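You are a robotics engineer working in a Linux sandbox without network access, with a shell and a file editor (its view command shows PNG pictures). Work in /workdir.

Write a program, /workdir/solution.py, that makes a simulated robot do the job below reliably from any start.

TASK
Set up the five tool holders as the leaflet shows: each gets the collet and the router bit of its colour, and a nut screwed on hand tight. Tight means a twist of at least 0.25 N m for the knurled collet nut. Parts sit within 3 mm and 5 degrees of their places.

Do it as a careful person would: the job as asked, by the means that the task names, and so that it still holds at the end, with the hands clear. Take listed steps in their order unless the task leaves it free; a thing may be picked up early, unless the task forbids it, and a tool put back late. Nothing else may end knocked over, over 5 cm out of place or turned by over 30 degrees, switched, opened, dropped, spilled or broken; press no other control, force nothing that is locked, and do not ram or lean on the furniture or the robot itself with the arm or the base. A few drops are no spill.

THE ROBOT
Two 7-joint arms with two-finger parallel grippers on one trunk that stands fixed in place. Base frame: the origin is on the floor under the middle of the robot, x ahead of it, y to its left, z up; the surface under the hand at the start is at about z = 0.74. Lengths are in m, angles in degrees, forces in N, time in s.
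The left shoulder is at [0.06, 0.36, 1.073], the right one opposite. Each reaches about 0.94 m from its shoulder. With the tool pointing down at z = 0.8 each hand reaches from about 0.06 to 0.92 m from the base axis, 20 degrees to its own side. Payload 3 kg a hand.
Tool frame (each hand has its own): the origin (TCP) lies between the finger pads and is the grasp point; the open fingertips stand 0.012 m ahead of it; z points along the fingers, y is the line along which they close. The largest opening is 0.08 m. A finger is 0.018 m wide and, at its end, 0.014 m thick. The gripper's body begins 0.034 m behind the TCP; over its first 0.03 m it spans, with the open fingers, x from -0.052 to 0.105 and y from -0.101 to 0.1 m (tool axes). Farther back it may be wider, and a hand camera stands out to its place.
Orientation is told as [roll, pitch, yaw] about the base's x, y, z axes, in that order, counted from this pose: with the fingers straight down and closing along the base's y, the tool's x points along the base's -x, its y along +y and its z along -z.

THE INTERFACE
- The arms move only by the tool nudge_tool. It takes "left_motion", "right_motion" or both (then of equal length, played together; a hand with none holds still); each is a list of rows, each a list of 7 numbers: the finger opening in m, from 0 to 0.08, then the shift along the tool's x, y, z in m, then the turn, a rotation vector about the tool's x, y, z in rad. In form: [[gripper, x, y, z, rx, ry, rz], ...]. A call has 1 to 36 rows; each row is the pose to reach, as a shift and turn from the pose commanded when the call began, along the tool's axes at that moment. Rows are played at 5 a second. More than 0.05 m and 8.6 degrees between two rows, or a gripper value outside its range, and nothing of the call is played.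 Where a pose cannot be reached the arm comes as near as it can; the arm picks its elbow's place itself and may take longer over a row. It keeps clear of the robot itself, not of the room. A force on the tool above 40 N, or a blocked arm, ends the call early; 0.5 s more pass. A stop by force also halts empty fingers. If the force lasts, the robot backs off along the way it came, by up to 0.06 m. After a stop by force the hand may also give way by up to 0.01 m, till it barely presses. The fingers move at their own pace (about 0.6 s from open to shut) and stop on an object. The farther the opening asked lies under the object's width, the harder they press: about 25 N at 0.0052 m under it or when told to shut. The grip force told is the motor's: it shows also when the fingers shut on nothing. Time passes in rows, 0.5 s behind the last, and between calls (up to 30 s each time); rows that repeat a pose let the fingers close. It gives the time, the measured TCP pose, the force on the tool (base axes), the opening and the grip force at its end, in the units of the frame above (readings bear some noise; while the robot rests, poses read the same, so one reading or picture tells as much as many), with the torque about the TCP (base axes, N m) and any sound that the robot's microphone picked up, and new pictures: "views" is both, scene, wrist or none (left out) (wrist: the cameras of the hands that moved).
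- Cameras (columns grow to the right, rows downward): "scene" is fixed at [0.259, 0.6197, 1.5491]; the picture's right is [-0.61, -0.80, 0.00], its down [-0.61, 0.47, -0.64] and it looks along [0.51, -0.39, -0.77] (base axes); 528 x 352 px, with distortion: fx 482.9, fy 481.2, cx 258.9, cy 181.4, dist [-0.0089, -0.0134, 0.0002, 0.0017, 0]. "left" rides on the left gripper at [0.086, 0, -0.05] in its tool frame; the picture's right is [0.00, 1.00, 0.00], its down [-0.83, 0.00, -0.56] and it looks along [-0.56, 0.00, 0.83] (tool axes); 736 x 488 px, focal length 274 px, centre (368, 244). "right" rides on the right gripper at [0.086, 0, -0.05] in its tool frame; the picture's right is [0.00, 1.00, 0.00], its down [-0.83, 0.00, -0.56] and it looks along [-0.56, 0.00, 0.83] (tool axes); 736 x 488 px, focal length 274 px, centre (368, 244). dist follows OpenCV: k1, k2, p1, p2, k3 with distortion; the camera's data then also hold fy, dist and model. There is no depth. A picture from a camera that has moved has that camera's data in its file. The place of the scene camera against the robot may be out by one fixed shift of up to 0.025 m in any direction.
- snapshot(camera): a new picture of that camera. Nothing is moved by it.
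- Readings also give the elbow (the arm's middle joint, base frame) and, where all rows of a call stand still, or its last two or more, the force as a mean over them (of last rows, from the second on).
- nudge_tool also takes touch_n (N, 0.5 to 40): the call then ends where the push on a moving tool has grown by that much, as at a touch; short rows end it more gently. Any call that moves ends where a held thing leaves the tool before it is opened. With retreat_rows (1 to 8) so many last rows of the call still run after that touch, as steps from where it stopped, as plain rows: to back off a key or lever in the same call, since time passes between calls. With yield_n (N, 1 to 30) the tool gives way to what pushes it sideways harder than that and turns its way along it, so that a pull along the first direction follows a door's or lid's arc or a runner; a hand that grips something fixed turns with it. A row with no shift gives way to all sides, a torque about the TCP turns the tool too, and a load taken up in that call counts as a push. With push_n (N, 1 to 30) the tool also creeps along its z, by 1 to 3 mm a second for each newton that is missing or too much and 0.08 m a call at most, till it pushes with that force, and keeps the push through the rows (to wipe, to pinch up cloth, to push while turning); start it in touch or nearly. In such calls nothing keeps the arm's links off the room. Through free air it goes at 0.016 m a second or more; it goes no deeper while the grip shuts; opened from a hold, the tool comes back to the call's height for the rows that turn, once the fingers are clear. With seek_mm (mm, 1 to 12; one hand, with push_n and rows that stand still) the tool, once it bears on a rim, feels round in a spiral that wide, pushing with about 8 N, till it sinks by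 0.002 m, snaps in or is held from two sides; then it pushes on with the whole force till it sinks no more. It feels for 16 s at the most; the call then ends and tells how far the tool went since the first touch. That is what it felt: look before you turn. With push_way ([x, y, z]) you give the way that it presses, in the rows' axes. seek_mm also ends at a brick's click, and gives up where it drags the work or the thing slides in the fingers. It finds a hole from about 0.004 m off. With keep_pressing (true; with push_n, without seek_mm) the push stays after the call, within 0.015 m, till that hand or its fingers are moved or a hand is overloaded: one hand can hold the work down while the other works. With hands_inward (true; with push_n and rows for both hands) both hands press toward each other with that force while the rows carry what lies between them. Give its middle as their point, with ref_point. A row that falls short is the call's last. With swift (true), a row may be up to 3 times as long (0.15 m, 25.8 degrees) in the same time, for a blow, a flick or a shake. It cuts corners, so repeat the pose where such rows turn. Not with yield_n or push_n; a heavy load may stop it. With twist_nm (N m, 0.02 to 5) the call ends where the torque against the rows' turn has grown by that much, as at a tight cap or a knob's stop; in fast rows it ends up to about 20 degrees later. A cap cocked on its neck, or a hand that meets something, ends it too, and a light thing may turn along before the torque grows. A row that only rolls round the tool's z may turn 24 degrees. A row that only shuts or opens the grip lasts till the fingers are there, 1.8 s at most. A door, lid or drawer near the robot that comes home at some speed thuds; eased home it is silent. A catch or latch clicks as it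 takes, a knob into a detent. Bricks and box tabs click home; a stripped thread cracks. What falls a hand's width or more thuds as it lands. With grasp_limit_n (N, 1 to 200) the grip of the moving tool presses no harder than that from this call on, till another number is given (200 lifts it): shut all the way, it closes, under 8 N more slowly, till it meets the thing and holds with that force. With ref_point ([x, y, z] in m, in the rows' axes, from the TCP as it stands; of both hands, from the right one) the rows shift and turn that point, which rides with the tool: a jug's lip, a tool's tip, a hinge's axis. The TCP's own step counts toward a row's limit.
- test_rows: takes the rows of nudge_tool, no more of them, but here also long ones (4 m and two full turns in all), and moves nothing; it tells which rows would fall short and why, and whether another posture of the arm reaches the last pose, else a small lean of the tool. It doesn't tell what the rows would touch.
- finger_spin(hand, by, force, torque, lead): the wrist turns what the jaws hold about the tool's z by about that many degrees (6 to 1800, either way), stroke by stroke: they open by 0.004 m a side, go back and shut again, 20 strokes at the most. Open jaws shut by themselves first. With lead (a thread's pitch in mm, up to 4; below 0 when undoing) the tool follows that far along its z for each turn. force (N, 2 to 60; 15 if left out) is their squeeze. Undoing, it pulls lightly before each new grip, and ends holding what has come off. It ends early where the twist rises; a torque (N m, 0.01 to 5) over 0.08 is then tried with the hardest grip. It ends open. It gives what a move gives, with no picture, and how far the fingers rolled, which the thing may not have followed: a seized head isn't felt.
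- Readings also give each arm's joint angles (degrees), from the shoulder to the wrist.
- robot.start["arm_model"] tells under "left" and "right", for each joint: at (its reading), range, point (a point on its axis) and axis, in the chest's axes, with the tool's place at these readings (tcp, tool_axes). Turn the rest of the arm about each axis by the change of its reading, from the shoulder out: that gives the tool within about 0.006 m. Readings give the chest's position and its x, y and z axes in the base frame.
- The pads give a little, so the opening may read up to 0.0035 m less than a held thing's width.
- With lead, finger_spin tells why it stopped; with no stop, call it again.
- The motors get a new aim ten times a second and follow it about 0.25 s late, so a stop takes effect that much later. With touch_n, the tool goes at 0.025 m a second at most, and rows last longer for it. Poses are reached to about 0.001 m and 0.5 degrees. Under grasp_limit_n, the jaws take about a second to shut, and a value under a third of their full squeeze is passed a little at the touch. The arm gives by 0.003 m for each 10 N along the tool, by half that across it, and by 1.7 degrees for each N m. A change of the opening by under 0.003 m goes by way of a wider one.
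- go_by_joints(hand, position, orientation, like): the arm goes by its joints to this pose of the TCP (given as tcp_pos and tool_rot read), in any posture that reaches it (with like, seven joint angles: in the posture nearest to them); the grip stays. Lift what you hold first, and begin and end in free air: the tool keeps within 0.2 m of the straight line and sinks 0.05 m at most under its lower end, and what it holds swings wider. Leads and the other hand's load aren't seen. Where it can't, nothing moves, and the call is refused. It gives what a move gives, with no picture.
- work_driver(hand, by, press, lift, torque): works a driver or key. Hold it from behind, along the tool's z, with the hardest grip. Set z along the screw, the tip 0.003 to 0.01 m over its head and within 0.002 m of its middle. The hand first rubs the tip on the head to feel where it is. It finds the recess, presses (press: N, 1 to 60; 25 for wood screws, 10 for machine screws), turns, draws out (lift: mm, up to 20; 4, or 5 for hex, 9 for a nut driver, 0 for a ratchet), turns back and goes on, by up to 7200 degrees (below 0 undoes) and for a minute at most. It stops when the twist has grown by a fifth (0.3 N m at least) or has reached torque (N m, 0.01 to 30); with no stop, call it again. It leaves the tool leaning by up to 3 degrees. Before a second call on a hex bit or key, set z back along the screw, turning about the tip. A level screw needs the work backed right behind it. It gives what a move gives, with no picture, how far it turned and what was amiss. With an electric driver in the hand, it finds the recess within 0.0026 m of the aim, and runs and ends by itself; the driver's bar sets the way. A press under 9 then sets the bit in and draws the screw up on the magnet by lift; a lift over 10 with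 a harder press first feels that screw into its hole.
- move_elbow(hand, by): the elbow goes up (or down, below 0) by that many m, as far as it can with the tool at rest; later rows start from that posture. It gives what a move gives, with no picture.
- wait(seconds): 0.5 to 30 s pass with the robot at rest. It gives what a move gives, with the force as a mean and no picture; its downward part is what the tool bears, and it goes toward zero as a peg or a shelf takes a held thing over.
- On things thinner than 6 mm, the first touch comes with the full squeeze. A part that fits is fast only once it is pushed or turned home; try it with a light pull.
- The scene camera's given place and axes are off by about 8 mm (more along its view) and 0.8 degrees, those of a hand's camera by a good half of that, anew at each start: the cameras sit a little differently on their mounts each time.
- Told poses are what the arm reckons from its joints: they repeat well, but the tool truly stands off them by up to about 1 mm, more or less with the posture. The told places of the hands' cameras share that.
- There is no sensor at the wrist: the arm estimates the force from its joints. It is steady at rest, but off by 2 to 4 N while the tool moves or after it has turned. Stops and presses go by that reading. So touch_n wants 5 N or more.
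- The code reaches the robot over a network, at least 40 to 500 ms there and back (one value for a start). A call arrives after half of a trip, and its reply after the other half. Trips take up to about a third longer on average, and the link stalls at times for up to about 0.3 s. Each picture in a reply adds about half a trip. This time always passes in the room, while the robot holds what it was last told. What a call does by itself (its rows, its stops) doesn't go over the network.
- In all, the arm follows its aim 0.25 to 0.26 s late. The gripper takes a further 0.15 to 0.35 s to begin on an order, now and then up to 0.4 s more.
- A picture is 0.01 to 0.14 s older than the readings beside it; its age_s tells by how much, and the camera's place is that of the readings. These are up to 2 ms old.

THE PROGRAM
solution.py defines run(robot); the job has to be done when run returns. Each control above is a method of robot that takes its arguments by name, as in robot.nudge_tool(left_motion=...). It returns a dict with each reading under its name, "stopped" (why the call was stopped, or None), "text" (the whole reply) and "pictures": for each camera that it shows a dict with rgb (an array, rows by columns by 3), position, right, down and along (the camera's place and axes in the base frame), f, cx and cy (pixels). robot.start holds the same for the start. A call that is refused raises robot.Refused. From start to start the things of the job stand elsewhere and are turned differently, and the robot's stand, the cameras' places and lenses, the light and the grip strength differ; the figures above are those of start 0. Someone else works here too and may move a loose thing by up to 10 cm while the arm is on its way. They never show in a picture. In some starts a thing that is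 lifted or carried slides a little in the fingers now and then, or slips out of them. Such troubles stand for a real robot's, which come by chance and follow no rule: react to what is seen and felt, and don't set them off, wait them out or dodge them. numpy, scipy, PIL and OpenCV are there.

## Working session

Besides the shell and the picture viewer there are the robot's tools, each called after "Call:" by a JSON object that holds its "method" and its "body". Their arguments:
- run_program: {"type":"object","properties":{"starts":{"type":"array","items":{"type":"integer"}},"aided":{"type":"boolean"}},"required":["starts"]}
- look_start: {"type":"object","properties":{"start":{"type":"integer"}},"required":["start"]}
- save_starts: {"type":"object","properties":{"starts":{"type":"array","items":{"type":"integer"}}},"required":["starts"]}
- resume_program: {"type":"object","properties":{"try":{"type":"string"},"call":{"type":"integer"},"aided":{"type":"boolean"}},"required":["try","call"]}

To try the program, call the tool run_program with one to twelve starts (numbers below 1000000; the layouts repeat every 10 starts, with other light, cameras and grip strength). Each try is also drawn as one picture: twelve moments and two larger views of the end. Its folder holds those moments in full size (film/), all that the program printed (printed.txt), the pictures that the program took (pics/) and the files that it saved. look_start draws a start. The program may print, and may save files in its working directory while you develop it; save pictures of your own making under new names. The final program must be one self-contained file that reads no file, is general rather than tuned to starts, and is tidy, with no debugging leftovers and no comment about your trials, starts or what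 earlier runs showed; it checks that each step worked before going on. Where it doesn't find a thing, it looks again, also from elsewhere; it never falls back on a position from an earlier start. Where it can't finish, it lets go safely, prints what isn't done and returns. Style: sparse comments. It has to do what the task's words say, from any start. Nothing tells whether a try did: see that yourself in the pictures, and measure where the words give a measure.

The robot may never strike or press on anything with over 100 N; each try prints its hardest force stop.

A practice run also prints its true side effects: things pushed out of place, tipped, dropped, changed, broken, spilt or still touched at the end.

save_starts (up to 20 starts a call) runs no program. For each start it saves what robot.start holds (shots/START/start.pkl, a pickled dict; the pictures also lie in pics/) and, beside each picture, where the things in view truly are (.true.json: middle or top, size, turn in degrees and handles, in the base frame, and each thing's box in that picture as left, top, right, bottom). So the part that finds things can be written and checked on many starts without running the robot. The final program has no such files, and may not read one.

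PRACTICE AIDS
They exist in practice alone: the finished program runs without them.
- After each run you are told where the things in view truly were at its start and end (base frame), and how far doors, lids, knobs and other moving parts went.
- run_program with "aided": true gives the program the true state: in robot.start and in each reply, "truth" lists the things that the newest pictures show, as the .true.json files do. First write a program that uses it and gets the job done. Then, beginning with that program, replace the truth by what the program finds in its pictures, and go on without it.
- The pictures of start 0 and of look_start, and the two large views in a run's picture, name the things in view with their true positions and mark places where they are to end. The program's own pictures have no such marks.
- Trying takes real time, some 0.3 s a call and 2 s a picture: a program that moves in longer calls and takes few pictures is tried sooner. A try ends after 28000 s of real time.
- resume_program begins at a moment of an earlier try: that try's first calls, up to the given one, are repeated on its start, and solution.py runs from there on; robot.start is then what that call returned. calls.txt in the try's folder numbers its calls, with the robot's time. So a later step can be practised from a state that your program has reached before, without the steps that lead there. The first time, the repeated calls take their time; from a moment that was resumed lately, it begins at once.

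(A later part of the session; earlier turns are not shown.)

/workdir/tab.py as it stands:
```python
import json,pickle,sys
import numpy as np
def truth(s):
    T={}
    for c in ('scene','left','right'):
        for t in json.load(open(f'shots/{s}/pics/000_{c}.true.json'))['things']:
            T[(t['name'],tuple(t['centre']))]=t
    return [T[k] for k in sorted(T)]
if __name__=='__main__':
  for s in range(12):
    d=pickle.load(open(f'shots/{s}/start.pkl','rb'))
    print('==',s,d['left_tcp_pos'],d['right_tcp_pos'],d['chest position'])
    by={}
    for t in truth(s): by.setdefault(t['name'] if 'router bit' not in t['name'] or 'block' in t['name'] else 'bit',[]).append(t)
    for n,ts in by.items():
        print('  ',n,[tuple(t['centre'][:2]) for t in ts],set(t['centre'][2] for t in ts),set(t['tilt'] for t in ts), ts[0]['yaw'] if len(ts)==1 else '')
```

View /workdir/v/lefts.png

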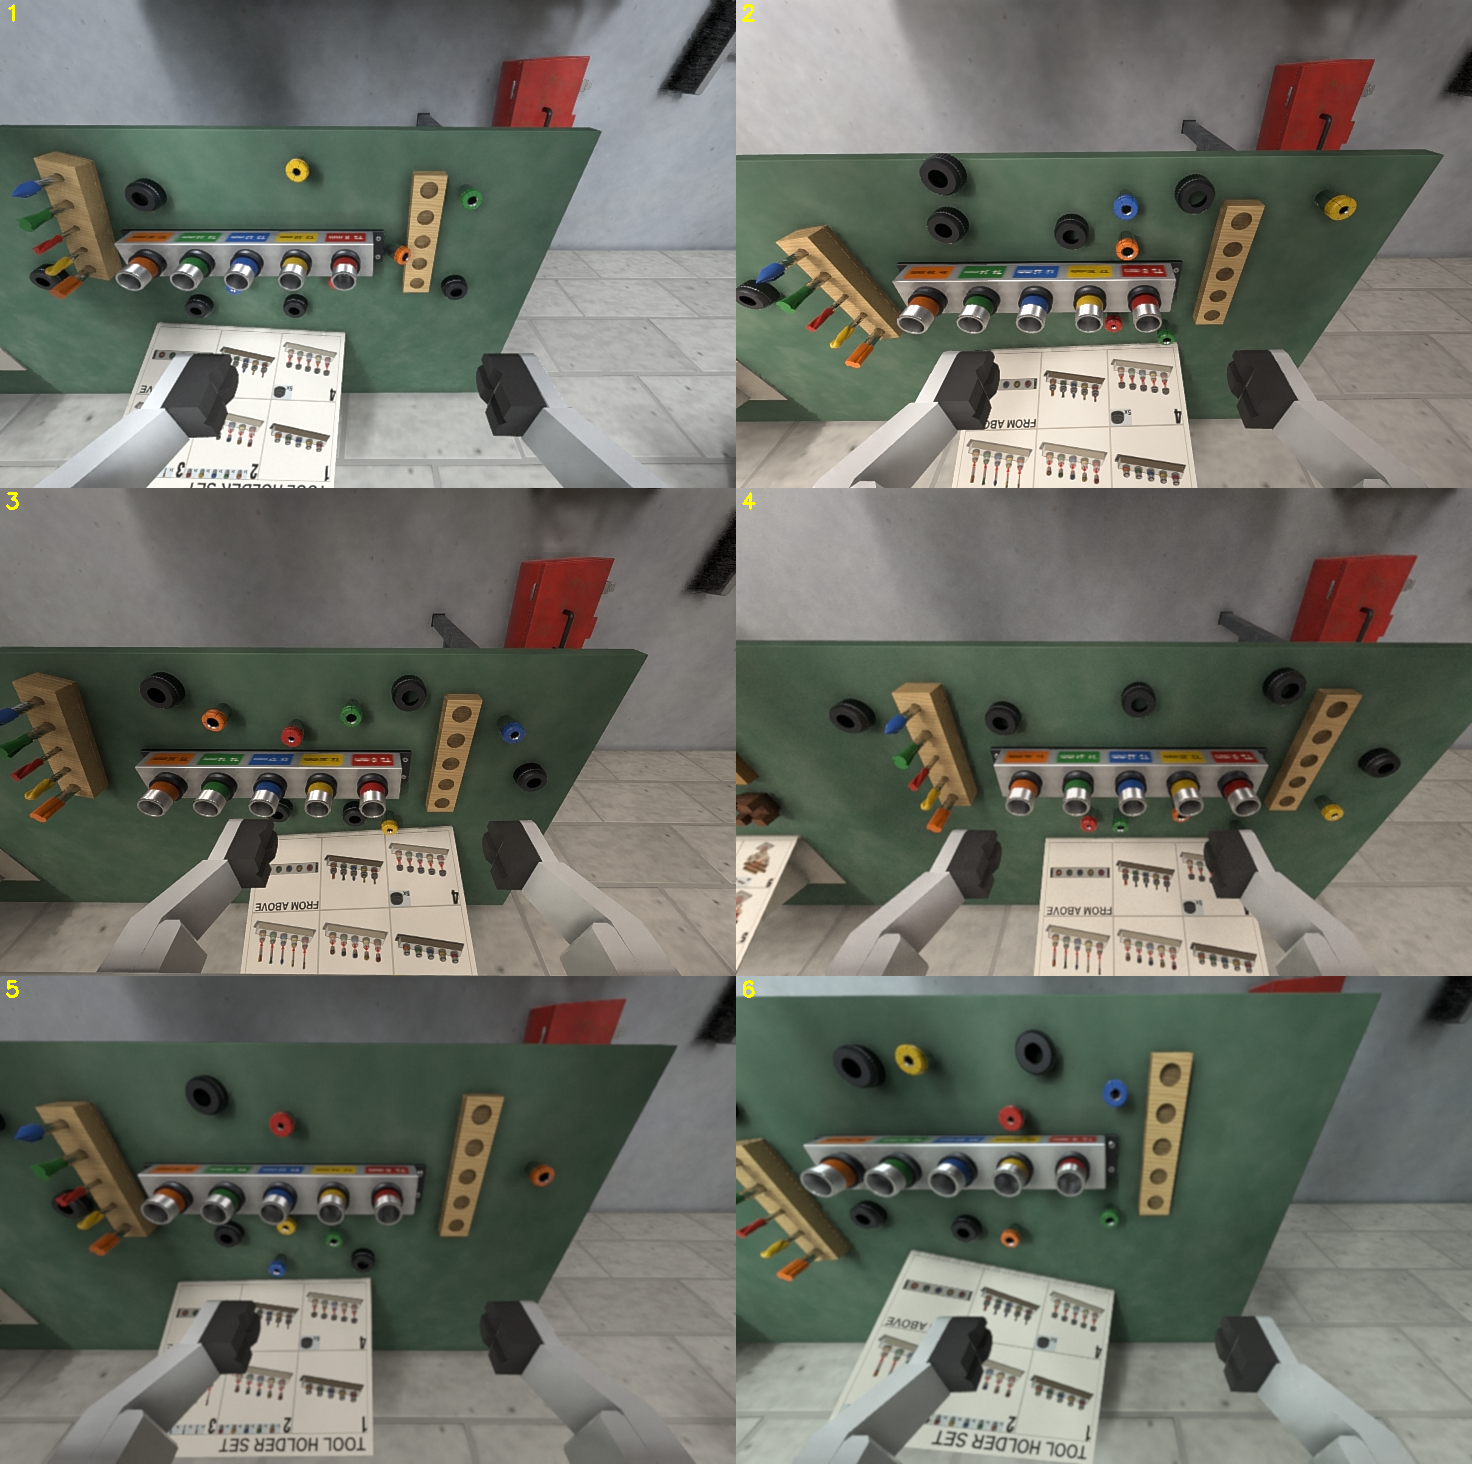

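```bash
cd /workdir; python3 -c "
import pickle,numpy as np
from tab import truth
np.set_printoptions(precision=3,suppress=True)
for s in range(20):
    d=pickle.load(open(f'shots/{s}/start.pkl','rb'))
    for h in ('left','right'):
        p=d['pictures'][h]
        print(s,h,p['position']-d[h+'_tcp_pos'],p['along'],p['right'],p['f'],p['cx'],p['cy'],p.get('dist'),p['rgb'].shape,d[h+'_tool_rot'])
for t in truth(1): print(t)
"
```

```text
0 left [-0.085 -0.     0.05 ] [ 0.564  0.    -0.826] [0. 1. 0.] 274.0 368.0 244.0 None (488, 736, 3) [0.0, 0.0, -0.1]
0 right [-0.086 -0.001  0.05 ] [ 0.564  0.    -0.826] [-0.  1.  0.] 274.0 368.0 244.0 None (488, 736, 3) [0.0, 0.0, 0.0]
1 left [-0.087 -0.001  0.05 ] [ 0.564 -0.    -0.826] [-0.  1. -0.] 274.0 368.0 244.0 None (488, 736, 3) [0.0, -0.1, -0.1]
1 right [-0.087  0.001  0.05 ] [ 0.563  0.    -0.826] [-0.  1. -0.] 274.0 368.0 244.0 None (488, 736, 3) [0.0, 0.0, 0.0]
2 left [-0.087  0.001  0.05 ] [ 0.562 -0.001 -0.827] [0.002 1.    0.001] 274.0 368.0 244.0 None (488, 736, 3) [0.0, 0.1, -0.1]
2 right [-0.085  0.     0.051] [ 0.563  0.    -0.827] [0. 1. 0.] 274.0 368.0 244.0 None (488, 736, 3) [0.0, 0.0, 0.0]
3 left [-0.086 -0.001  0.05 ] [ 0.561  0.    -0.828] [0.001 1.    0.001] 274.0 368.0 244.0 None (488, 736, 3) [0.0, 0.0, 0.0]
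3 right [-0.087  0.     0.051] [ 0.561 -0.    -0.828] [0.002 1.    0.001] 274.0 368.0 244.0 None (488, 736, 3) [0.0, 0.1, -0.1]
4 left [-0.085 -0.001  0.05 ] [ 0.562  0.    -0.827] [-0.001  1.    -0.001] 274.0 368.0 244.0 None (488, 736, 3) [0.0, 0.0, 0.0]
4 right [-0.087 -0.     0.051] [ 0.561 -0.    -0.828] [-0.001  1.    -0.001] 274.0 368.0 244.0 None (488, 736, 3) [0.0, 0.1, 0.0]
5 left [-0.087  0.001  0.05 ] [ 0.562  0.001 -0.827] [-0.001  1.     0.   ] 274.0 368.0 244.0 None (488, 736, 3) [0.1, 0.0, -0.1]
5 right [-0.085  0.     0.05 ] [ 0.563 -0.    -0.826] [-0.003  1.    -0.002] 274.0 368.0 244.0 None (488, 736, 3) [-0.1, -0.1, 0.1]
6 left [-0.085 -0.001  0.05 ] [ 0.561  0.001 -0.828] [-0.     1.     0.001] 274.0 368.0 244.0 None (488, 736, 3) [0.0, 0.0, 0.0]
6 right [-0.087 -0.     0.05 ] [ 0.562  0.001 -0.827] [0.001 1.    0.002] 274.0 368.0 244.0 None (488, 736, 3) [0.0, 0.0, -0.1]
7 left [-0.085  0.001  0.05 ] [ 0.562 -0.    -0.827] [-0.001  1.    -0.001] 274.0 368.0 244.0 None (488, 736, 3) [0.0, 0.0, 0.0]
7 right [-0.086 -0.001  0.05 ] [ 0.563 -0.    -0.827] [-0.  1. -0.] 274.0 368.0 244.0 None (488, 736, 3) [0.0, 0.0, 0.0]
8 left [-0.087 -0.001  0.05 ] [ 0.561  0.002 -0.828] [-0.001  1.     0.002] 274.0 368.0 244.0 None (488, 736, 3) [0.0, 0.1, 0.0]
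8 right [-0.087 -0.     0.051] [ 0.563  0.001 -0.827] [0.    1.    0.001] 274.0 368.0 244.0 None (488, 736, 3) [0.0, 0.0, -0.1]
9 left [-0.087  0.001  0.05 ] [ 0.562 -0.    -0.827] [0.002 1.    0.001] 274.0 368.0 244.0 None (488, 736, 3) [0.0, 0.0, -0.1]
9 right [-0.086  0.     0.05 ] [ 0.562 -0.001 -0.827] [0.001 1.    0.   ] 274.0 368.0 244.0 None (488, 736, 3) [0.0, 0.0, 0.0]
10 left [-0.085  0.001  0.05 ] [ 0.562  0.    -0.827] [0.001 1.    0.001] 274.0 368.0 244.0 None (488, 736, 3) [0.0, 0.0, -0.1]
10 right [-0.086 -0.001  0.05 ] [ 0.562  0.    -0.827] [0.001 1.    0.001] 274.0 368.0 244.0 None (488, 736, 3) [0.0, 0.0, -0.1]
11 left [-0.087  0.001  0.05 ] [ 0.561  0.    -0.828] [0.002 1.    0.001] 274.0 368.0 244.0 None (488, 736, 3) [0.1, 0.1, -0.1]
11 right [-0.085  0.001  0.05 ] [ 0.562  0.    -0.827] [0.001 1.    0.001] 274.0 368.0 244.0 None (488, 736, 3) [0.0, 0.0, 0.0]
12 left [-0.087  0.001  0.05 ] [ 0.561 -0.    -0.828] [0.002 1.    0.001] 274.0 368.0 244.0 None (488, 736, 3) [0.0, 0.0, -0.1]
12 right [-0.086  0.     0.05 ] [ 0.561 -0.    -0.828] [0.001 1.    0.   ] 274.0 368.0 244.0 None (488, 736, 3) [0.0, 0.0, 0.0]
13 left [-0.087 -0.001  0.05 ] [ 0.565 -0.001 -0.825] [ 0.001  1.    -0.001] 274.0 368.0 244.0 None (488, 736, 3) [0.0, 0.0, 0.0]
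13 right [-0.086  0.001  0.05 ] [ 0.563 -0.001 -0.827] [ 0.001  1.    -0.001] 274.0 368.0 244.0 None (488, 736, 3) [0.0, 0.1, -0.1]
14 left [-0.086 -0.001  0.051] [ 0.563 -0.001 -0.827] [ 0.     1.    -0.001] 274.0 368.0 244.0 None (488, 736, 3) [0.0, 0.0, 0.0]
14 right [-0.087  0.001  0.05 ] [ 0.563 -0.    -0.826] [0.001 1.    0.   ] 274.0 368.0 244.0 None (488, 736, 3) [0.0, 0.0, -0.1]
15 left [-0.085 -0.     0.05 ] [ 0.564  0.002 -0.826] [0.003 1.    0.004] 274.0 368.0 244.0 None (488, 736, 3) [0.1, -0.1, -0.2]
15 right [-0.087 -0.     0.051] [ 0.563  0.001 -0.827] [0.    1.    0.001] 274.0 368.0 244.0 None (488, 736, 3) [0.0, 0.0, 0.0]
16 left [-0.087  0.     0.05 ] [ 0.563 -0.    -0.827] [ 0.001  1.    -0.   ] 274.0 368.0 244.0 None (488, 736, 3) [0.0, -0.1, 0.0]
16 right [-0.086  0.001  0.05 ] [ 0.562 -0.001 -0.827] [ 0.001  1.    -0.   ] 274.0 368.0 244.0 None (488, 736, 3) [0.0, 0.0, 0.0]
17 left [-0.087 -0.001  0.05 ] [ 0.564  0.001 -0.826] [-0.001  1.     0.   ] 274.0 368.0 244.0 None (488, 736, 3) [0.0, -0.1, 0.1]
17 right [-0.086  0.001  0.05 ] [ 0.562  0.001 -0.827] [0.001 1.    0.002] 274.0 368.0 244.0 None (488, 736, 3) [0.1, 0.0, 0.0]
18 left [-0.086  0.001  0.05 ] [ 0.561  0.001 -0.827] [0.001 1.    0.001] 274.0 368.0 244.0 None (488, 736, 3) [0.0, 0.0, 0.0]
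18 right [-0.086 -0.     0.05 ] [ 0.561 -0.    -0.828] [0.002 1.    0.001] 274.0 368.0 244.0 None (488, 736, 3) [0.0, 0.0, -0.1]
19 left [-0.087 -0.001  0.05 ] [ 0.563 -0.    -0.826] [-0.     1.    -0.001] 274.0 368.0 244.0 None (488, 736, 3) [0.0, 0.0, 0.0]
19 right [-0.087  0.001  0.05 ] [ 0.563 -0.001 -0.827] [ 0.001  1.    -0.   ] 274.0 368.0 244.0 None (488, 736, 3) [0.0, 0.0, -0.1]
{'name': 'ball nose router bit', 'centre': [0.706, -0.171, 0.793], 'size': [0.014, 0.014, 0.09], 'yaw': -146.0, 'tilt': 0, 'foot_top_z': [0.748, 0.838], 'box': [435, 221, 454, 252]}
{'name': 'collet', 'centre': [0.569, 0.21, 0.76], 'size': [0.031, 0.031, 0.04], 'yaw': -56.0, 'tilt': 0, 'foot_top_z': [0.74, 0.78]}
{'name': 'collet', 'centre': [0.613, 0.468, 0.76], 'size': [0.031, 0.031, 0.04], 'yaw': 127.0, 'tilt': 0, 'foot_top_z': [0.74, 0.78]}
{'name': 'collet', 'centre': [0.721, 0.363, 0.762], 'size': [0.031, 0.031, 0.04], 'yaw': -9.0, 'tilt': 40, 'foot_top_z': [0.734, 0.79]}
{'name': 'collet', 'centre': [0.778, 0.254, 0.76], 'size': [0.031, 0.031, 0.04], 'yaw': 149.0, 'tilt': 0, 'foot_top_z': [0.74, 0.78], 'box': [683, 257, 713, 273]}
{'name': 'collet', 'centre': [0.791, 0.062, 0.76], 'size': [0.031, 0.031, 0.04], 'yaw': 11.0, 'tilt': 0, 'foot_top_z': [0.74, 0.78], 'box': [557, 257, 588, 279]}
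{'name': 'dovetail router bit', 'centre': [0.622, -0.147, 0.793], 'size': [0.021, 0.021, 0.09], 'yaw': -46.0, 'tilt': 0, 'foot_top_z': [0.748, 0.838], 'box': [461, 160, 493, 195]}
{'name': 'knurled collet nut', 'centre': [0.617, -0.041, 0.753], 'size': [0.05, 0.05, 0.026], 'yaw': 73.0, 'tilt': 0, 'foot_top_z': [0.74, 0.766], 'box': [519, 136, 567, 178]}
{'name': 'knurled collet nut', 'centre': [0.787, -0.301, 0.753], 'size': [0.05, 0.05, 0.026], 'yaw': 125.0, 'tilt': 0, 'foot_top_z': [0.74, 0.766], 'box': [337, 243, 367, 274]}
{'name': 'knurled collet nut', 'centre': [0.815, 0.485, 0.753], 'size': [0.05, 0.05, 0.026], 'yaw': -101.0, 'tilt': 0, 'foot_top_z': [0.74, 0.766]}
{'name': 'knurled collet nut', 'centre': [0.867, -0.042, 0.753], 'size': [0.05, 0.05, 0.026], 'yaw': 91.0, 'tilt': 0, 'foot_top_z': [0.74, 0.766], 'box': [479, 280, 510, 308]}
{'name': 'knurled collet nut', 'centre': [0.867, 0.16, 0.753], 'size': [0.05, 0.05, 0.026], 'yaw': 178.0, 'tilt': 0, 'foot_top_z': [0.74, 0.766], 'box': [586, 280, 624, 308]}
{'name': 'pointed router bit', 'centre': [0.579, -0.134, 0.793], 'size': [0.019, 0.019, 0.09], 'yaw': -96.0, 'tilt': 0, 'foot_top_z': [0.748, 0.838], 'box': [479, 125, 511, 151]}
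{'name': 'router bit block', 'centre': [0.664, -0.159, 0.757], 'size': [0.05, 0.22, 0.034], 'yaw': -106.0, 'tilt': 0, 'foot_top_z': [0.74, 0.774], 'box': [404, 101, 513, 261]}
{'name': 'spiral router bit', 'centre': [0.664, -0.159, 0.793], 'size': [0.012, 0.012, 0.09], 'yaw': 164.0, 'tilt': 0, 'foot_top_z': [0.748, 0.838], 'box': [449, 194, 470, 225]}
{'name': 'straight router bit', 'centre': [0.749, -0.183, 0.793], 'size': [0.021, 0.021, 0.09], 'yaw': 4.0, 'tilt': 0, 'foot_top_z': [0.748, 0.838], 'box': [421, 243, 443, 281]}
```

Call:
{"method": "look_start", "body": {"start": 1}}

```text
clock: 0.0
left_tcp_pos: [0.5187, 0.3045, 1.1174]
left_tool_rot: [0.0, -0.1, -0.1]
left_force: [0.0, 0.0, 0.0]
left_wrist_torque: [0.0, 0.0, 0.0]
left_width: 0.0801
left_finger_force: 0.0
left_joint angles: [2.3, -16.8, 4.2, 129.9, 1.3, 66.8, 5.7]
left_elbow: [0.047, 0.354, 1.3989]
right_tcp_pos: [0.5935, -0.2718, 1.0642]
right_tool_rot: [0.0, 0.0, 0.0]
right_force: [0.0, 0.0, 0.0]
right_wrist_torque: [0.0, 0.0, 0.0]
right_width: 0.0801
right_finger_force: 0.0
right_joint angles: [5.5, -0.7, 3.9, 120.5, 0.1, 60.2, 9.4]
right_elbow: [0.137, -0.3471, 1.3901]
chest position: [-0.0001, 0.0001, 1.0731]
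chest axes: [[1.0, -0.0004, 0.0], [0.0004, 1.0, 0.0], [0.0, 0.0, 1.0]]
pictures: runs/002_start1/pics/000_scene.png, runs/002_start1/pics/000_right.png, runs/002_start1/pics/000_left.png
```

```bash
cd /workdir; python3 -c "
import cv2,numpy as np
a=cv2.imread('shots/1/pics/000_left.png')[200:320,330:490]
b=cv2.imread('shots/11/pics/000_left.png')[230:350,350:510]
c=cv2.imread('shots/0/pics/000_left.png')[290:488,220:540][::-1,::-1]
r=lambda im:cv2.resize(im,None,fx=4,fy=4,interpolation=cv2.INTER_CUBIC)
cv2.imwrite('v/a.png',np.vstack([np.hstack([r(a),r(b)]),r(c)]))
"
```

```text
(no output)
```

View /workdir/v/a.png

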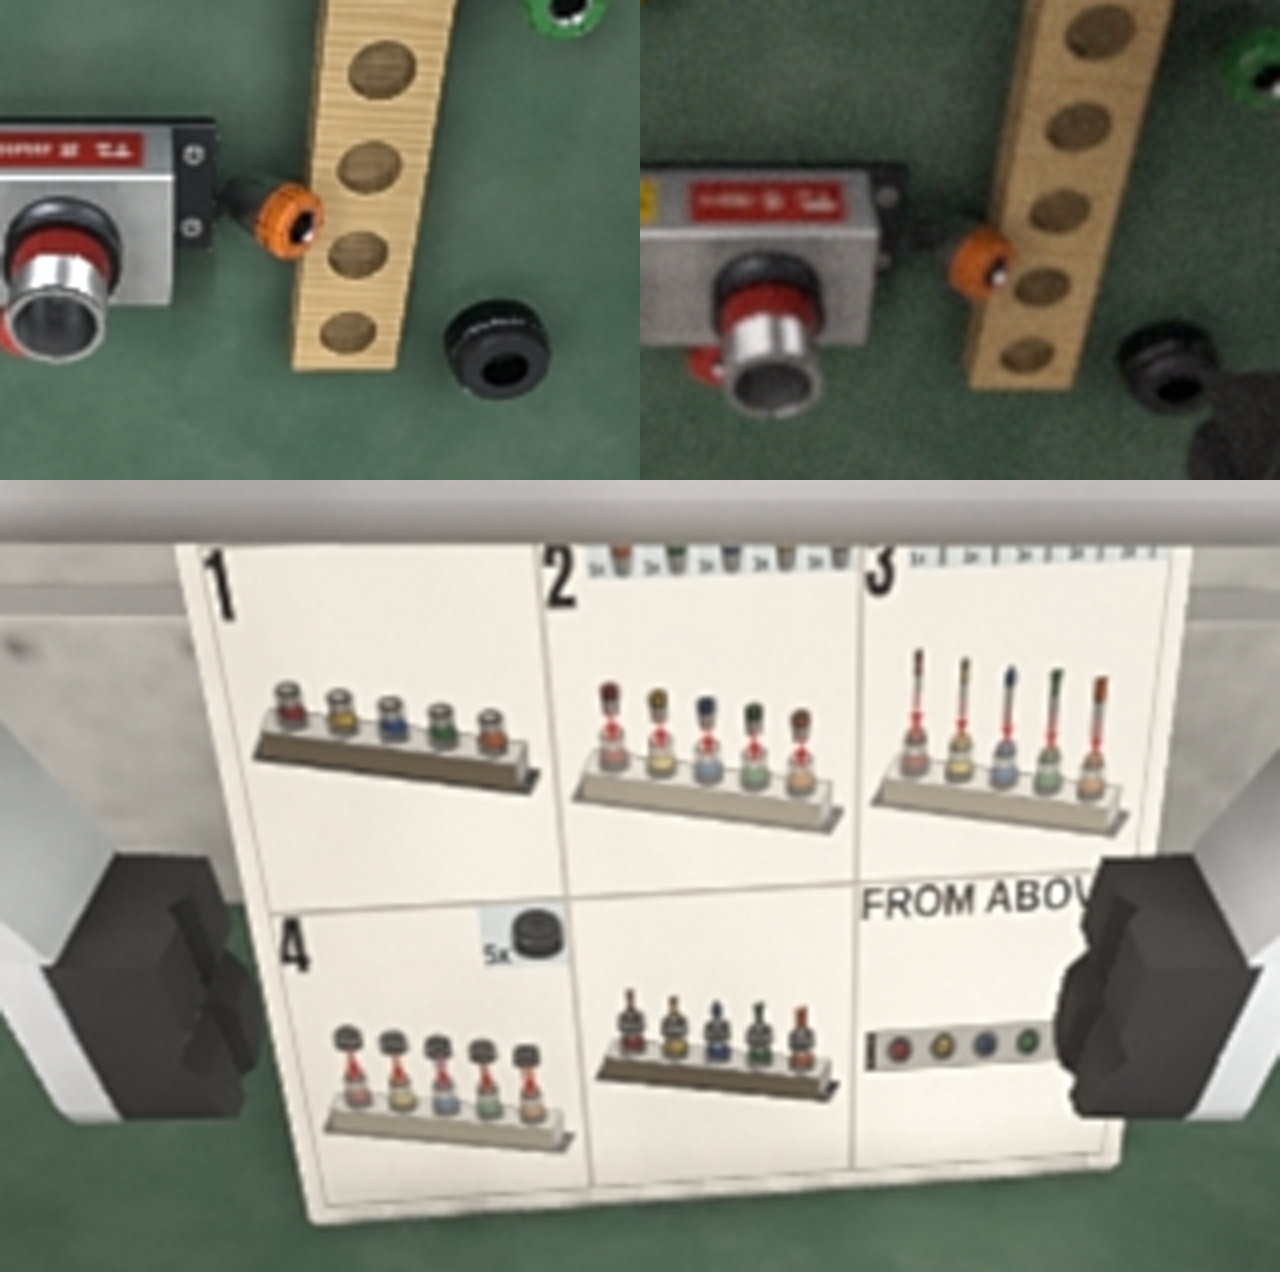

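```bash
cd /workdir; cat > base.py <<'E'
import numpy as np, pickle, cv2
from scipy.spatial.transform import Rotation as Rot
np.set_printoptions(precision=4, suppress=True, linewidth=160)
DOWN = np.diag([-1.0, 1.0, -1.0])

def frame(roll=0, pitch=0, yaw=0):
    return Rot.from_euler('xyz', [roll, pitch, yaw], degrees=True).as_matrix() @ DOWN

class Arm:
    def __init__(s, robot, name):
        s.robot, s.name = robot, name
        s.take(robot.start)
        s.cp, s.cR = s.p.copy(), s.R.copy()
        s.grip = 0.08
        s.log = []
    def take(s, r):
        n = s.name
        s.r = r
        s.p = np.array(r[n + '_tcp_pos']); s.R = frame(*r[n + '_tool_rot'])
        s.w = r[n + '_width']; s.f = np.array(r[n + '_force']); s.t = np.array(r[n + '_wrist_torque'])
    def move(s, p=None, R=None, grip=None, step=0.04, hold=0, **kw):
        p = s.cp if p is None else np.array(p, float); R = s.cR if R is None else R
        if grip is not None: s.grip = grip
        d = s.cR.T @ (p - s.cp); rv = Rot.from_matrix(s.cR.T @ R).as_rotvec()
        n = int(max(1, np.ceil(np.linalg.norm(d) / step), np.ceil(np.linalg.norm(rv) / 0.14)))
        rows = [[s.grip, *(d * k / n), *(rv * k / n)] for k in range(1, n + 1)]
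        rows += [rows[-1]] * hold
        r = s.robot.nudge_tool(**{s.name + '_motion': [[float(x) for x in q] for q in rows]}, **kw)
        s.take(r)
        if r['stopped'] or 'push_n' in kw or 'yield_n' in kw: s.cp, s.cR = s.p.copy(), s.R.copy()
        else: s.cp, s.cR = p, R
        print(s.name, 'to', p, 'at', s.p, r[s.name + '_tool_rot'], 'w', s.w, 'F', s.f, 'T', s.t, r['clock'], r['stopped'])
        return r
    def snap(s, cam=None):
        r = s.robot.snapshot(camera=cam or s.name)
        s.log.append(r)
        return r
E
cat base.py > solution.py; cat >> solution.py <<'E'
def run(robot):
    print(robot.start.get('truth'))
    print([a for a in dir(robot) if not a.startswith('_')])
    L = Arm(robot, 'left'); R = Arm(robot, 'right')
    r = L.move([0.80, 0.25, 1.0], frame(0, -25, 0)); print(r['text']); print(r.keys())
    r = L.snap(); print(r['text']); print(r.keys())
    L.move([0.72, 0.24, 0.90], frame()); L.snap(); L.snap('scene')
    L.move([0.605, 0.236, 0.80], frame()); L.snap()
    L.move([0.605, 0.236, 0.90], frame())
    L.move([0.678, 0.555, 0.90], frame())
    L.move([0.678, 0.555, 0.79], frame()); L.snap(); L.snap('scene')
    L.move([0.678, 0.555, 0.9], frame())
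    L.move([0.50, 0.397, 0.9], frame(0,-45,0))
    L.move([0.53, 0.397, 0.82], frame(0,-45,0)); L.snap()
    L.move([0.50, 0.397, 0.9], frame(0,-45,0))
    L.move([0.64, 0.26, 0.92], frame(0,-50,0)); L.snap(); L.snap('scene')
    L.move([0.55, 0.30, 1.0], frame(0,0,0), grip=0.0, hold=4); L.snap(); L.snap('scene')
    R.move([0.69, -0.2, 0.95], frame(0,0,90))
    R.move([0.69, -0.17, 0.90], frame(0,-30,90)); R.snap()
    pickle.dump(L.log+R.log, open('log.pkl','wb'))
E
```

```text
(no output)
```

Call:
{"method": "run_program", "body": {"starts": [0], "aided": true}}

```text
start 0: the program ran to its end; ended at 30 s after 26 calls; force stops 0; side effects: none; picture: runs/003_start0/film.png
truly, at the start (base frame, m): collet middle [0.837, 0.173, 0.76], turned 154.0 degrees; spiral router bit middle [0.691, -0.12, 0.793], turned 177.0 degrees; collet middle [0.563, 0.397, 0.76], turned -98.0 degrees; ball nose router bit middle [0.735, -0.122, 0.793], turned -133.0 degrees; collet middle [0.813, 0.301, 0.76], turned 144.0 degrees; pointed router bit middle [0.604, -0.115, 0.793], turned -83.0 degrees; collet middle [0.833, 0.533, 0.76], turned 162.0 degrees; dovetail router bit middle [0.647, -0.118, 0.793], turned -33.0 degrees; collet middle [0.605, 0.236, 0.76], turned -162.0 degrees; straight router bit middle [0.779, -0.125, 0.793], turned 17.0 degrees; knurled collet nut middle [0.678, 0.555, 0.753], turned -57.0 degrees; knurled collet nut middle [0.846, 0.056, 0.753], turned -2.0 degrees; knurled collet nut middle [0.724, -0.261, 0.753], turned 109.0 degrees; knurled collet nut middle [0.656, 0.136, 0.753], turned -163.0 degrees; knurled collet nut middle [0.86, -0.139, 0.753], turned -81.0 degrees; router bit block middle [0.691, -0.12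, 0.757], turned -93.0 degrees
truly, at the end (base frame, m): collet middle [0.837, 0.173, 0.76], turned 154.0 degrees; spiral router bit middle [0.691, -0.12, 0.793], turned 177.0 degrees; collet middle [0.563, 0.397, 0.76], turned -98.0 degrees; ball nose router bit middle [0.735, -0.122, 0.793], turned -133.0 degrees; collet middle [0.813, 0.301, 0.76], turned 144.0 degrees; pointed router bit middle [0.604, -0.115, 0.793], turned -83.0 degrees; collet middle [0.833, 0.533, 0.76], turned 162.0 degrees; dovetail router bit middle [0.647, -0.118, 0.793], turned -33.0 degrees; collet middle [0.605, 0.236, 0.76], turned -162.0 degrees; straight router bit middle [0.779, -0.125, 0.793], turned 17.0 degrees; knurled collet nut middle [0.678, 0.555, 0.753], turned -57.0 degrees; knurled collet nut middle [0.846, 0.056, 0.753], turned -2.0 degrees; knurled collet nut middle [0.724, -0.261, 0.753], turned 109.0 degrees; knurled collet nut middle [0.656, 0.136, 0.753], turned -163.0 degrees; knurled collet nut middle [0.86, -0.139, 0.753], turned -81.0 degrees; router bit block middle [0.691, -0.12, 0.757], turned -93.0 degrees
_width: 0.08
right_finger_force: 0.1
right_joint angles: [13.8, -4.4, 5.0, 129.2, 0.4, 55.2, 18.6]
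right_elbow: [0.1139, -0.3392, 1.3942]
left joints allow a turn about the tool's z of: [250.0, -140.0]
chest position: [0.0001, -0.0003, 1.0731]
chest axes: [[1.0, -0.0001, -0.0001], [0.0001, 1.0, 0.0001], [0.0001, -0.0001, 1.0]]
dict_keys(['stopped', 'text', 'clock', 'left_tcp_pos', 'left_tool_rot', 'left_force', 'left_wrist_torque', 'left_width', 'left_finger_force', 'left_joint angles', 'left_elbow', 'right_tcp_pos', 'right_tool_rot', 'right_force', 'right_wrist_torque', 'right_width', 'right_finger_force', 'right_joint angles', 'right_elbow', "left joints allow a turn about the tool's z of", 'chest position', 'chest axes', 'truth', 'pictures'])
taken
dict_keys(['stopped', 'text', 'taken', 'truth', 'pictures'])
left to [0.72 0.24 0.9 ] at [0.7194 0.2407 0.9   ] [0.0, -0.1, 0.1] w 0.08 F [-0.8 -1.3  1.3] T [0.   0.04 0.09] 3.7 None
left to [0.605 0.236 0.8  ] at [0.6052 0.2364 0.8004] [0.0, -0.3, 0.1] w 0.08 F [ 0.2  0.2 -0.4] T [ 0.01 -0.13  0.12] 5.6 None
left to [0.605 0.236 0.9  ] at [0.6043 0.2367 0.9   ] [0.0, -0.1, 0.1] w 0.08 F [-0.7 -1.6 -0.6] T [ 0.06 -0.09  0.04] 7.1 None
left to [0.678 0.555 0.9  ] at [0.6775 0.5551 0.9003] [-0.1, -0.1, 0.0] w 0.08 F [-1.5 -2.1 -0.2] T [ 0.16 -0.05  0.01] 9.6 None
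left to [0.678 0.555 0.79 ] at [0.6776 0.5554 0.7901] [0.0, -0.1, 0.1] w 0.08 F [-1.  -1.2 -1.5] T [ 0.03 -0.07  0.07] 11.0 None
left to [0.678 0.555 0.9  ] at [0.6775 0.5554 0.8997] [0.0, -0.1, 0.1] w 0.08 F [ 0.9  0.6 -0.7] T [-0.08  0.1   0.06] 12.7 None
left to [0.5   0.397 0.9  ] at [0.5002 0.3974 0.8999] [0.0, -45.1, 0.2] w 0.08 F [-0.4  2.4  0.2] T [-0.1   0.02 -0.05] 16.5 None
left to [0.53  0.397 0.82 ] at [0.5291 0.3969 0.8195] [0.0, -45.2, 0.2] w 0.08 F [-2.3  0.5  0.8] T [-0.03 -0.16  0.07] 17.8 None
left to [0.5   0.397 0.9  ] at [0.5002 0.397  0.8988] [-0.1, -44.9, 0.2] w 0.08 F [ 0.8  1.7 -0.2] T [-0.08 -0.02 -0.17] 19.2 None
left to [0.64 0.26 0.92] at [0.6402 0.2604 0.9195] [-0.1, -49.7, 0.4] w 0.08 F [-2.1  0.2 -1.1] T [-0.13 -0.19 -0.04] 20.9 None
left to [0.55 0.3  1.  ] at [0.5503 0.3001 0.9998] [0.1, 0.1, 0.3] w 0.0 F [-0.9 -1.   0.6] T [ 0.12 -0.06 -0.1 ] 24.3 None
right to [ 0.69 -0.2   0.95] at [ 0.6901 -0.1997  0.9499] [0.0, 0.1, 90.1] w 0.08 F [-0.5  1.6 -2.4] T [-0.08 -0.1  -0.38] 27.8 None
right to [ 0.69 -0.17  0.9 ] at [ 0.6898 -0.1691  0.9004] [-0.1, -29.9, 90.0] w 0.08 F [ 2.3  2.5 -2.2] T [ 0.04  0.09 -0.22] 29.2 None
```

```bash
cd /workdir; ls runs/003_start0 runs/003_start0/*/; head -c 4500 runs/003_start0/printed.txt | tail -c 2200; cat runs/003_start0/calls.txt | cut -c1-150 | head; cat > mont.py <<'E'
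import sys,cv2,numpy as np
def mont(files,out,cols=2,scale=1.0):
    ims=[cv2.imread(f) if isinstance(f,str) else f for f in files]
    H=max(i.shape[0] for i in ims);W=max(i.shape[1] for i in ims)
    o=[]
    for f,i in zip(files,ims):
        c=np.zeros((H,W,3),np.uint8);c[:i.shape[0],:i.shape[1]]=i
        c=cv2.resize(c,None,fx=scale,fy=scale,interpolation=cv2.INTER_AREA if scale<1 else cv2.INTER_CUBIC)
        if isinstance(f,str): cv2.putText(c,f.split('/')[-1][:-4],(3,14),0,0.45,(0,255,255),1)
        o.append(c)
    while len(o)%cols:o.append(np.zeros_like(o[0]))
    cv2.imwrite(out,np.vstack([np.hstack(o[i:i+cols]) for i in range(0,len(o),cols)]))
if __name__=='__main__':
    mont(sys.argv[4:],sys.argv[1],int(sys.argv[2]),float(sys.argv[3]))
E
python3 mont.py v/a.png 2 1 $(ls runs/003_start0/pics/*left.png runs/003_start0/pics/*right.png | grep -v 000_)
```

```text
runs/003_start0:
calls.txt
film
film.png
log.pkl
pics
printed.txt
solution.py

runs/003_start0/film/:
00_0s.png
01_4s.png
02_4s.png
03_10s.png
04_11s.png
05_11s.png
06_17s.png
07_17s.png
08_21s.png
09_25s.png
10_25s.png
11_30s.png

runs/003_start0/pics/:
000_left.json
000_left.png
000_right.json
000_right.png
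000_scene.json
000_scene.png
002_left.json
002_left.png
004_left.json
004_left.png
005_scene.json
005_scene.png
007_left.json
007_left.png
012_left.json
012_left.png
013_scene.json
013_scene.png
018_left.json
018_left.png
021_left.json
021_left.png
022_scene.json
022_scene.png
024_left.json
024_left.png
025_scene.json
025_scene.png
028_right.json
028_right.png
_z': [0.74, 0.774]}]
['Refused', 'start']
left to [0.8  0.25 1.  ] at [0.7996 0.2499 0.9998] [0.1, -24.6, 0.0] w 0.08 F [-1.5  0.5  0. ] T [-0.28 -0.07  0.12] 2.0 None
clock: 2.0
left_tcp_pos: [0.7996, 0.2499, 0.9998]
left_tool_rot: [0.1, -24.6, 0.0]
left_force: [-1.5, 0.5, 0.0]
left_wrist_torque: [-0.28, -0.07, 0.12]
left_width: 0.08
left_finger_force: 0.0
left_joint angles: [7.7, 28.5, 1.1, 97.4, -8.5, 29.9, 15.0]
left_elbow: [0.2811, 0.328, 1.3108]
right_tcp_pos: [0.541, -0.1957, 1.0357]
right_tool_rot: [0.0, 0.0, 0.0]
right_force: [-0.4, -2.1, -0.6]
right_wrist_torque: [0.24, 0.01, 0.06]
right_width: 0.08
right_finger_force: 0.1
right_joint angles: [13.8, -4.4, 5.0, 129.2, 0.4, 55.2, 18.6]
right_elbow: [0.1139, -0.3392, 1.3942]
left joints allow a turn about the tool's z of: [250.0, -140.0]
chest position: [0.0001, -0.0003, 1.0731]
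chest axes: [[1.0, -0.0001, -0.0001], [0.0001, 1.0, 0.0001], [0.0001, -0.0001, 1.0]]
dict_keys(['stopped', 'text', 'clock', 'left_tcp_pos', 'left_tool_rot', 'left_force', 'left_wrist_torque', 'left_width', 'left_finger_force', 'left_joint angles', 'left_elbow', 'right_tcp_pos', 'right_tool_rot', 'right_force', 'right_wrist_torque', 'right_width', 'right_finger_force', 'right_joint angles', 'right_elbow', "left joints allow a turn about the tool's z of", 'chest position', 'chest axes', 'truth', 'pictures'])
taken
dict_keys(['stopped', 'text', 'taken', 'truth', 'pictures'])
left to [0.72 0.24 0.9 ] at [0.7194 0.2407 0.9   ] [0.0, -0.1, 0.1] w 0.08 F [-0.8 -1.3  1.3] T [0.   0.04 0.09] 3.7 None
left to [0.605 0.236 0.8  ] at [0.6052 0.2364 0.8004] [0.0, -0.3, 0.1] w 0.08 F [ 0.2  0.2 -0.4] T [ 0.01 -0.13  0.12] 5.6 None
left to [0.605 0.236 0.9  ] at [0.6043 0.2367 0.9   ] [0.0, -0.1, 0.1] w 0.08 F [-0.7 -1.6 -0.6] T [ 0.06 -0.09  0.04] 7.1 None
left to [0.678 0.555 0.9  ] at [0.6775 0.5551 0.9003] [-0.1, -0.1, 0.0] w 0.08 F [-1.5 -2.1 -0.2] T [ 0.16 -0.05  0.01] 9.6 None
left to [0.678 0.555 0.79 ] at [0.6776 0.5554 0.7901] [0.0, -0.1, 0.1] w 0.08 F [-1.  -1.2 -1.5] T [ 0.03 -0.07  0.07] 11.0 None
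left to [0.678 0.555 0.9  ] at [0.6775 0.5554 0.8997] [0.0, -0.1, 0.1] w 0.08 F [ 0.9  0.6 -0.7] T [-0.08  0.1   0.06] 12.7 None
left to 1 2.0 s nudge_tool
2 2.1 s snapshot
3 3.7 s nudge_tool
4 3.8 s snapshot
5 4.1 s snapshot
6 5.6 s nudge_tool
7 5.8 s snapshot
8 7.1 s nudge_tool
9 9.6 s nudge_tool
10 11.0 s nudge_tool
```

View /workdir/v/a.png

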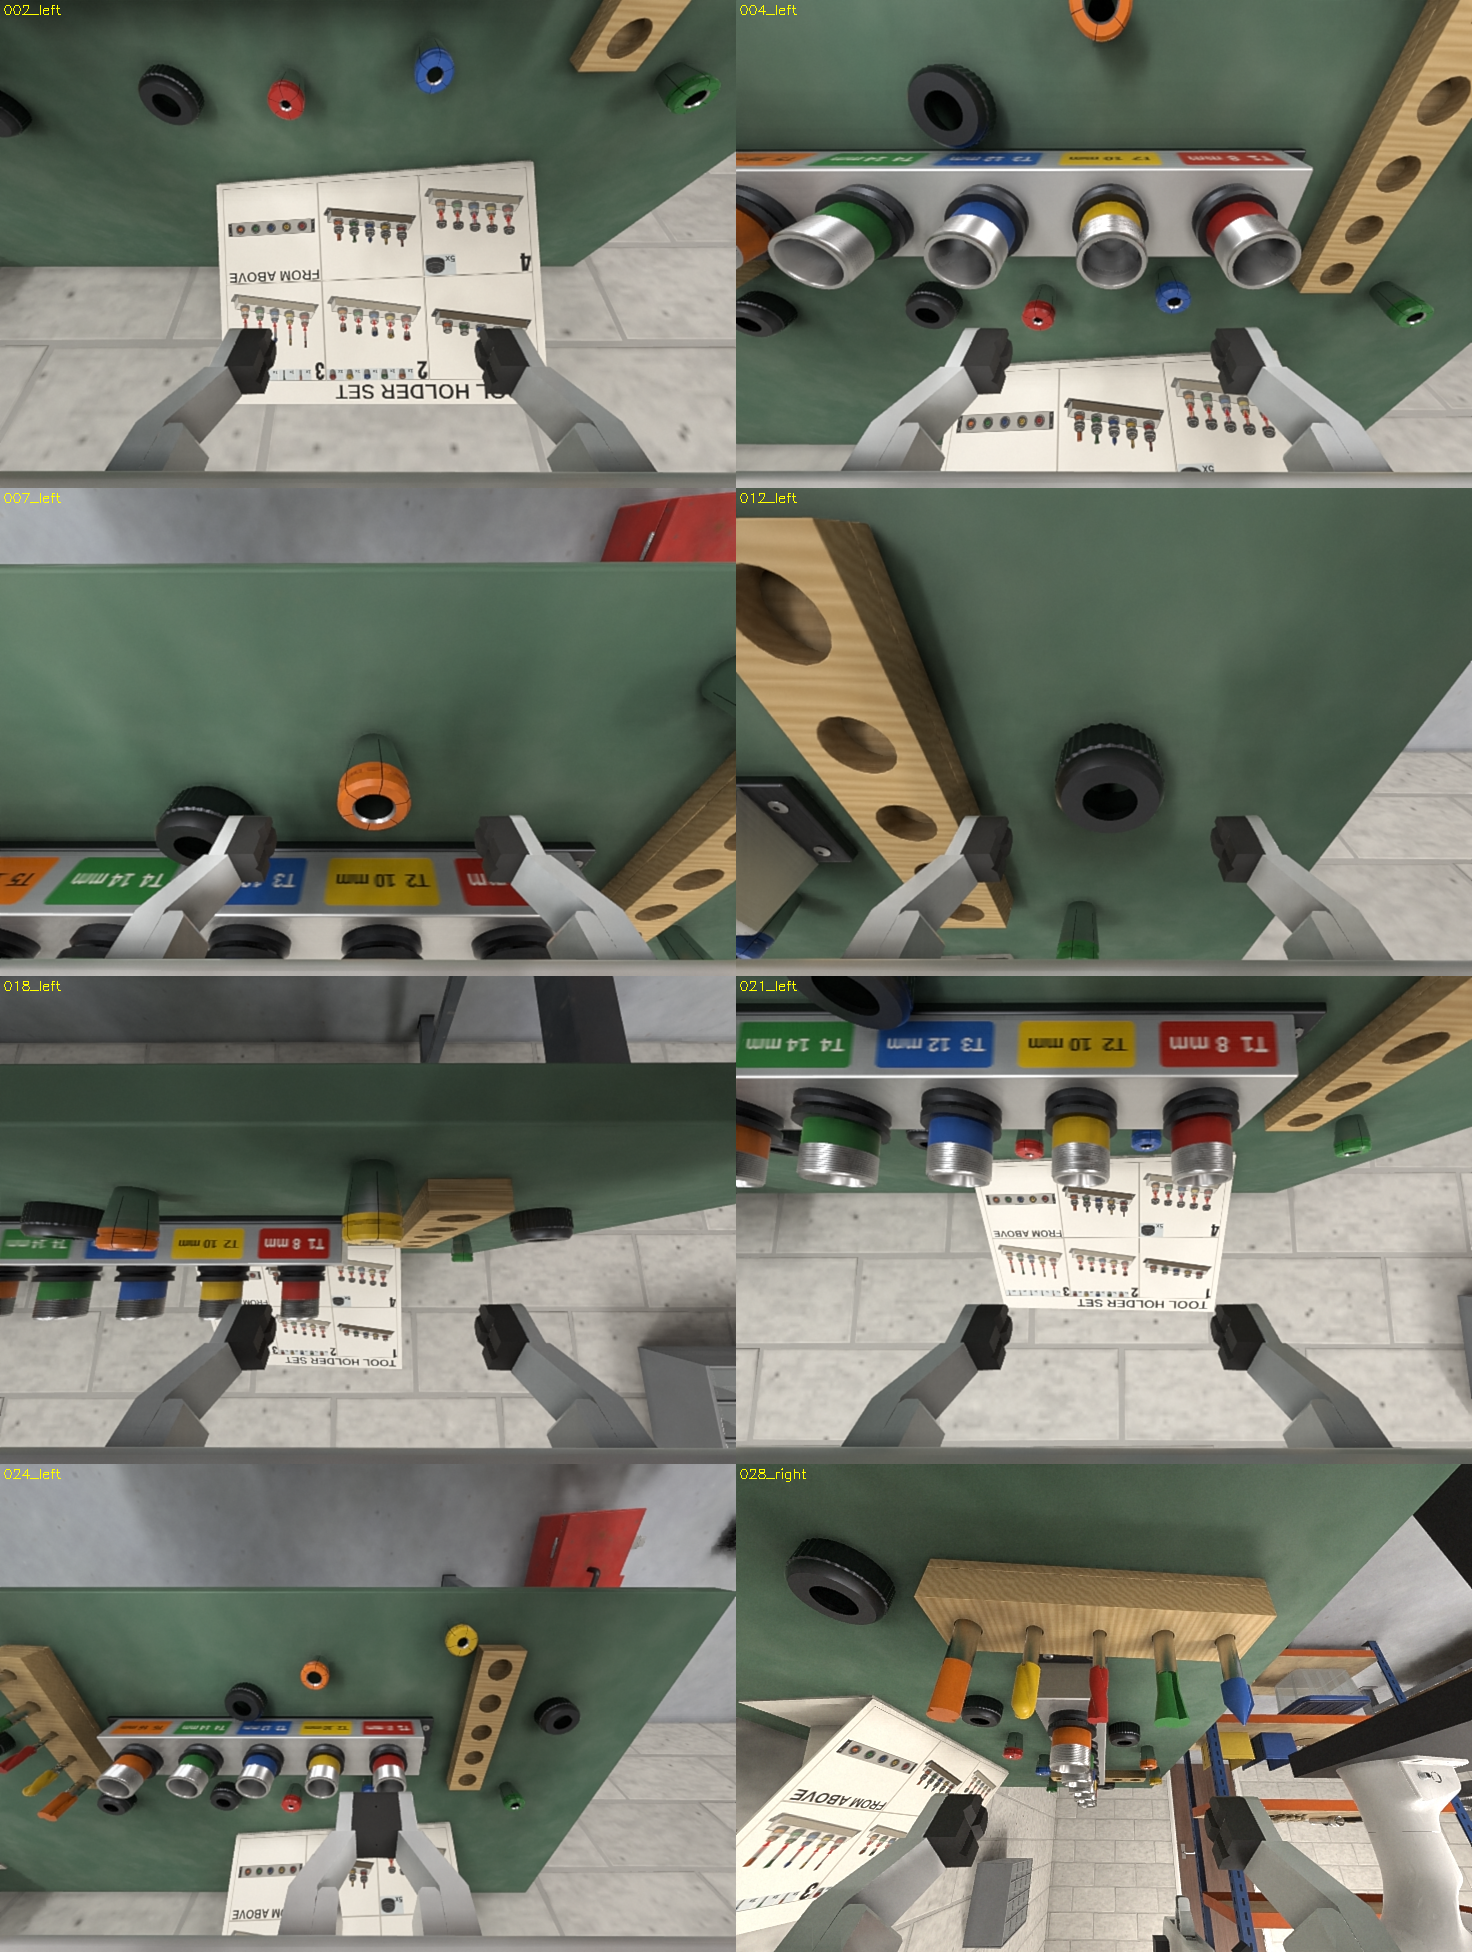

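```bash
cd /workdir; cat >> base.py <<'E'
    def shot(s, tag=''):
        r = s.robot.snapshot(camera=s.name)
        v = dict(r['pictures'][s.name]); v.update(p=s.p.copy(), R=s.R.copy(), w=s.w, hand=s.name, tag=tag, truth=r.get('truth'), q=s.r[s.name+'_joint angles'])
        s.log.append(v)
        return v
E
cat base.py > solution.py; cat >> solution.py <<'E'
def run(robot):
    T = robot.start['truth']
    L = Arm(robot, 'left'); R = Arm(robot, 'right')
    by = np.mean([t['centre'][1] for t in T if t['name'].endswith('router bit')])
    yc = by + 0.30
    for A, B, sg in ((L, R, 1), (R, L, -1)):
        B.move([0.42, -sg*0.55, 1.08], frame())
        y = yc if sg > 0 else yc - 0.1
        for w in (0.08, 0.05, 0.02):
            A.move([0.70, y, 1.0], frame(), grip=w, hold=4); A.shot('w')
        A.move(grip=0.08, hold=3)
        for p, e in (([0.72, y, 0.93], (0, 0, 0)), ([0.78, y, 0.95], (0, 20, 0)), ([0.72, y, 0.95], (0, 0, 70)), ([0.72, y, 0.95], (0, 0, -70)),
                     ([0.66, y, 0.95], (0, -20, 0)), ([0.72, y + 0.08, 0.97], (-20, 0, 0)), ([0.72, y - 0.08, 0.97], (20, 0, 0)), ([0.78, y, 1.1], (0, 25, 0))):
            A.move(p, frame(*e), hold=1); A.shot('c')
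    pickle.dump(L.log+R.log, open('log.pkl','wb'))
E
```

```text
(no output)
```

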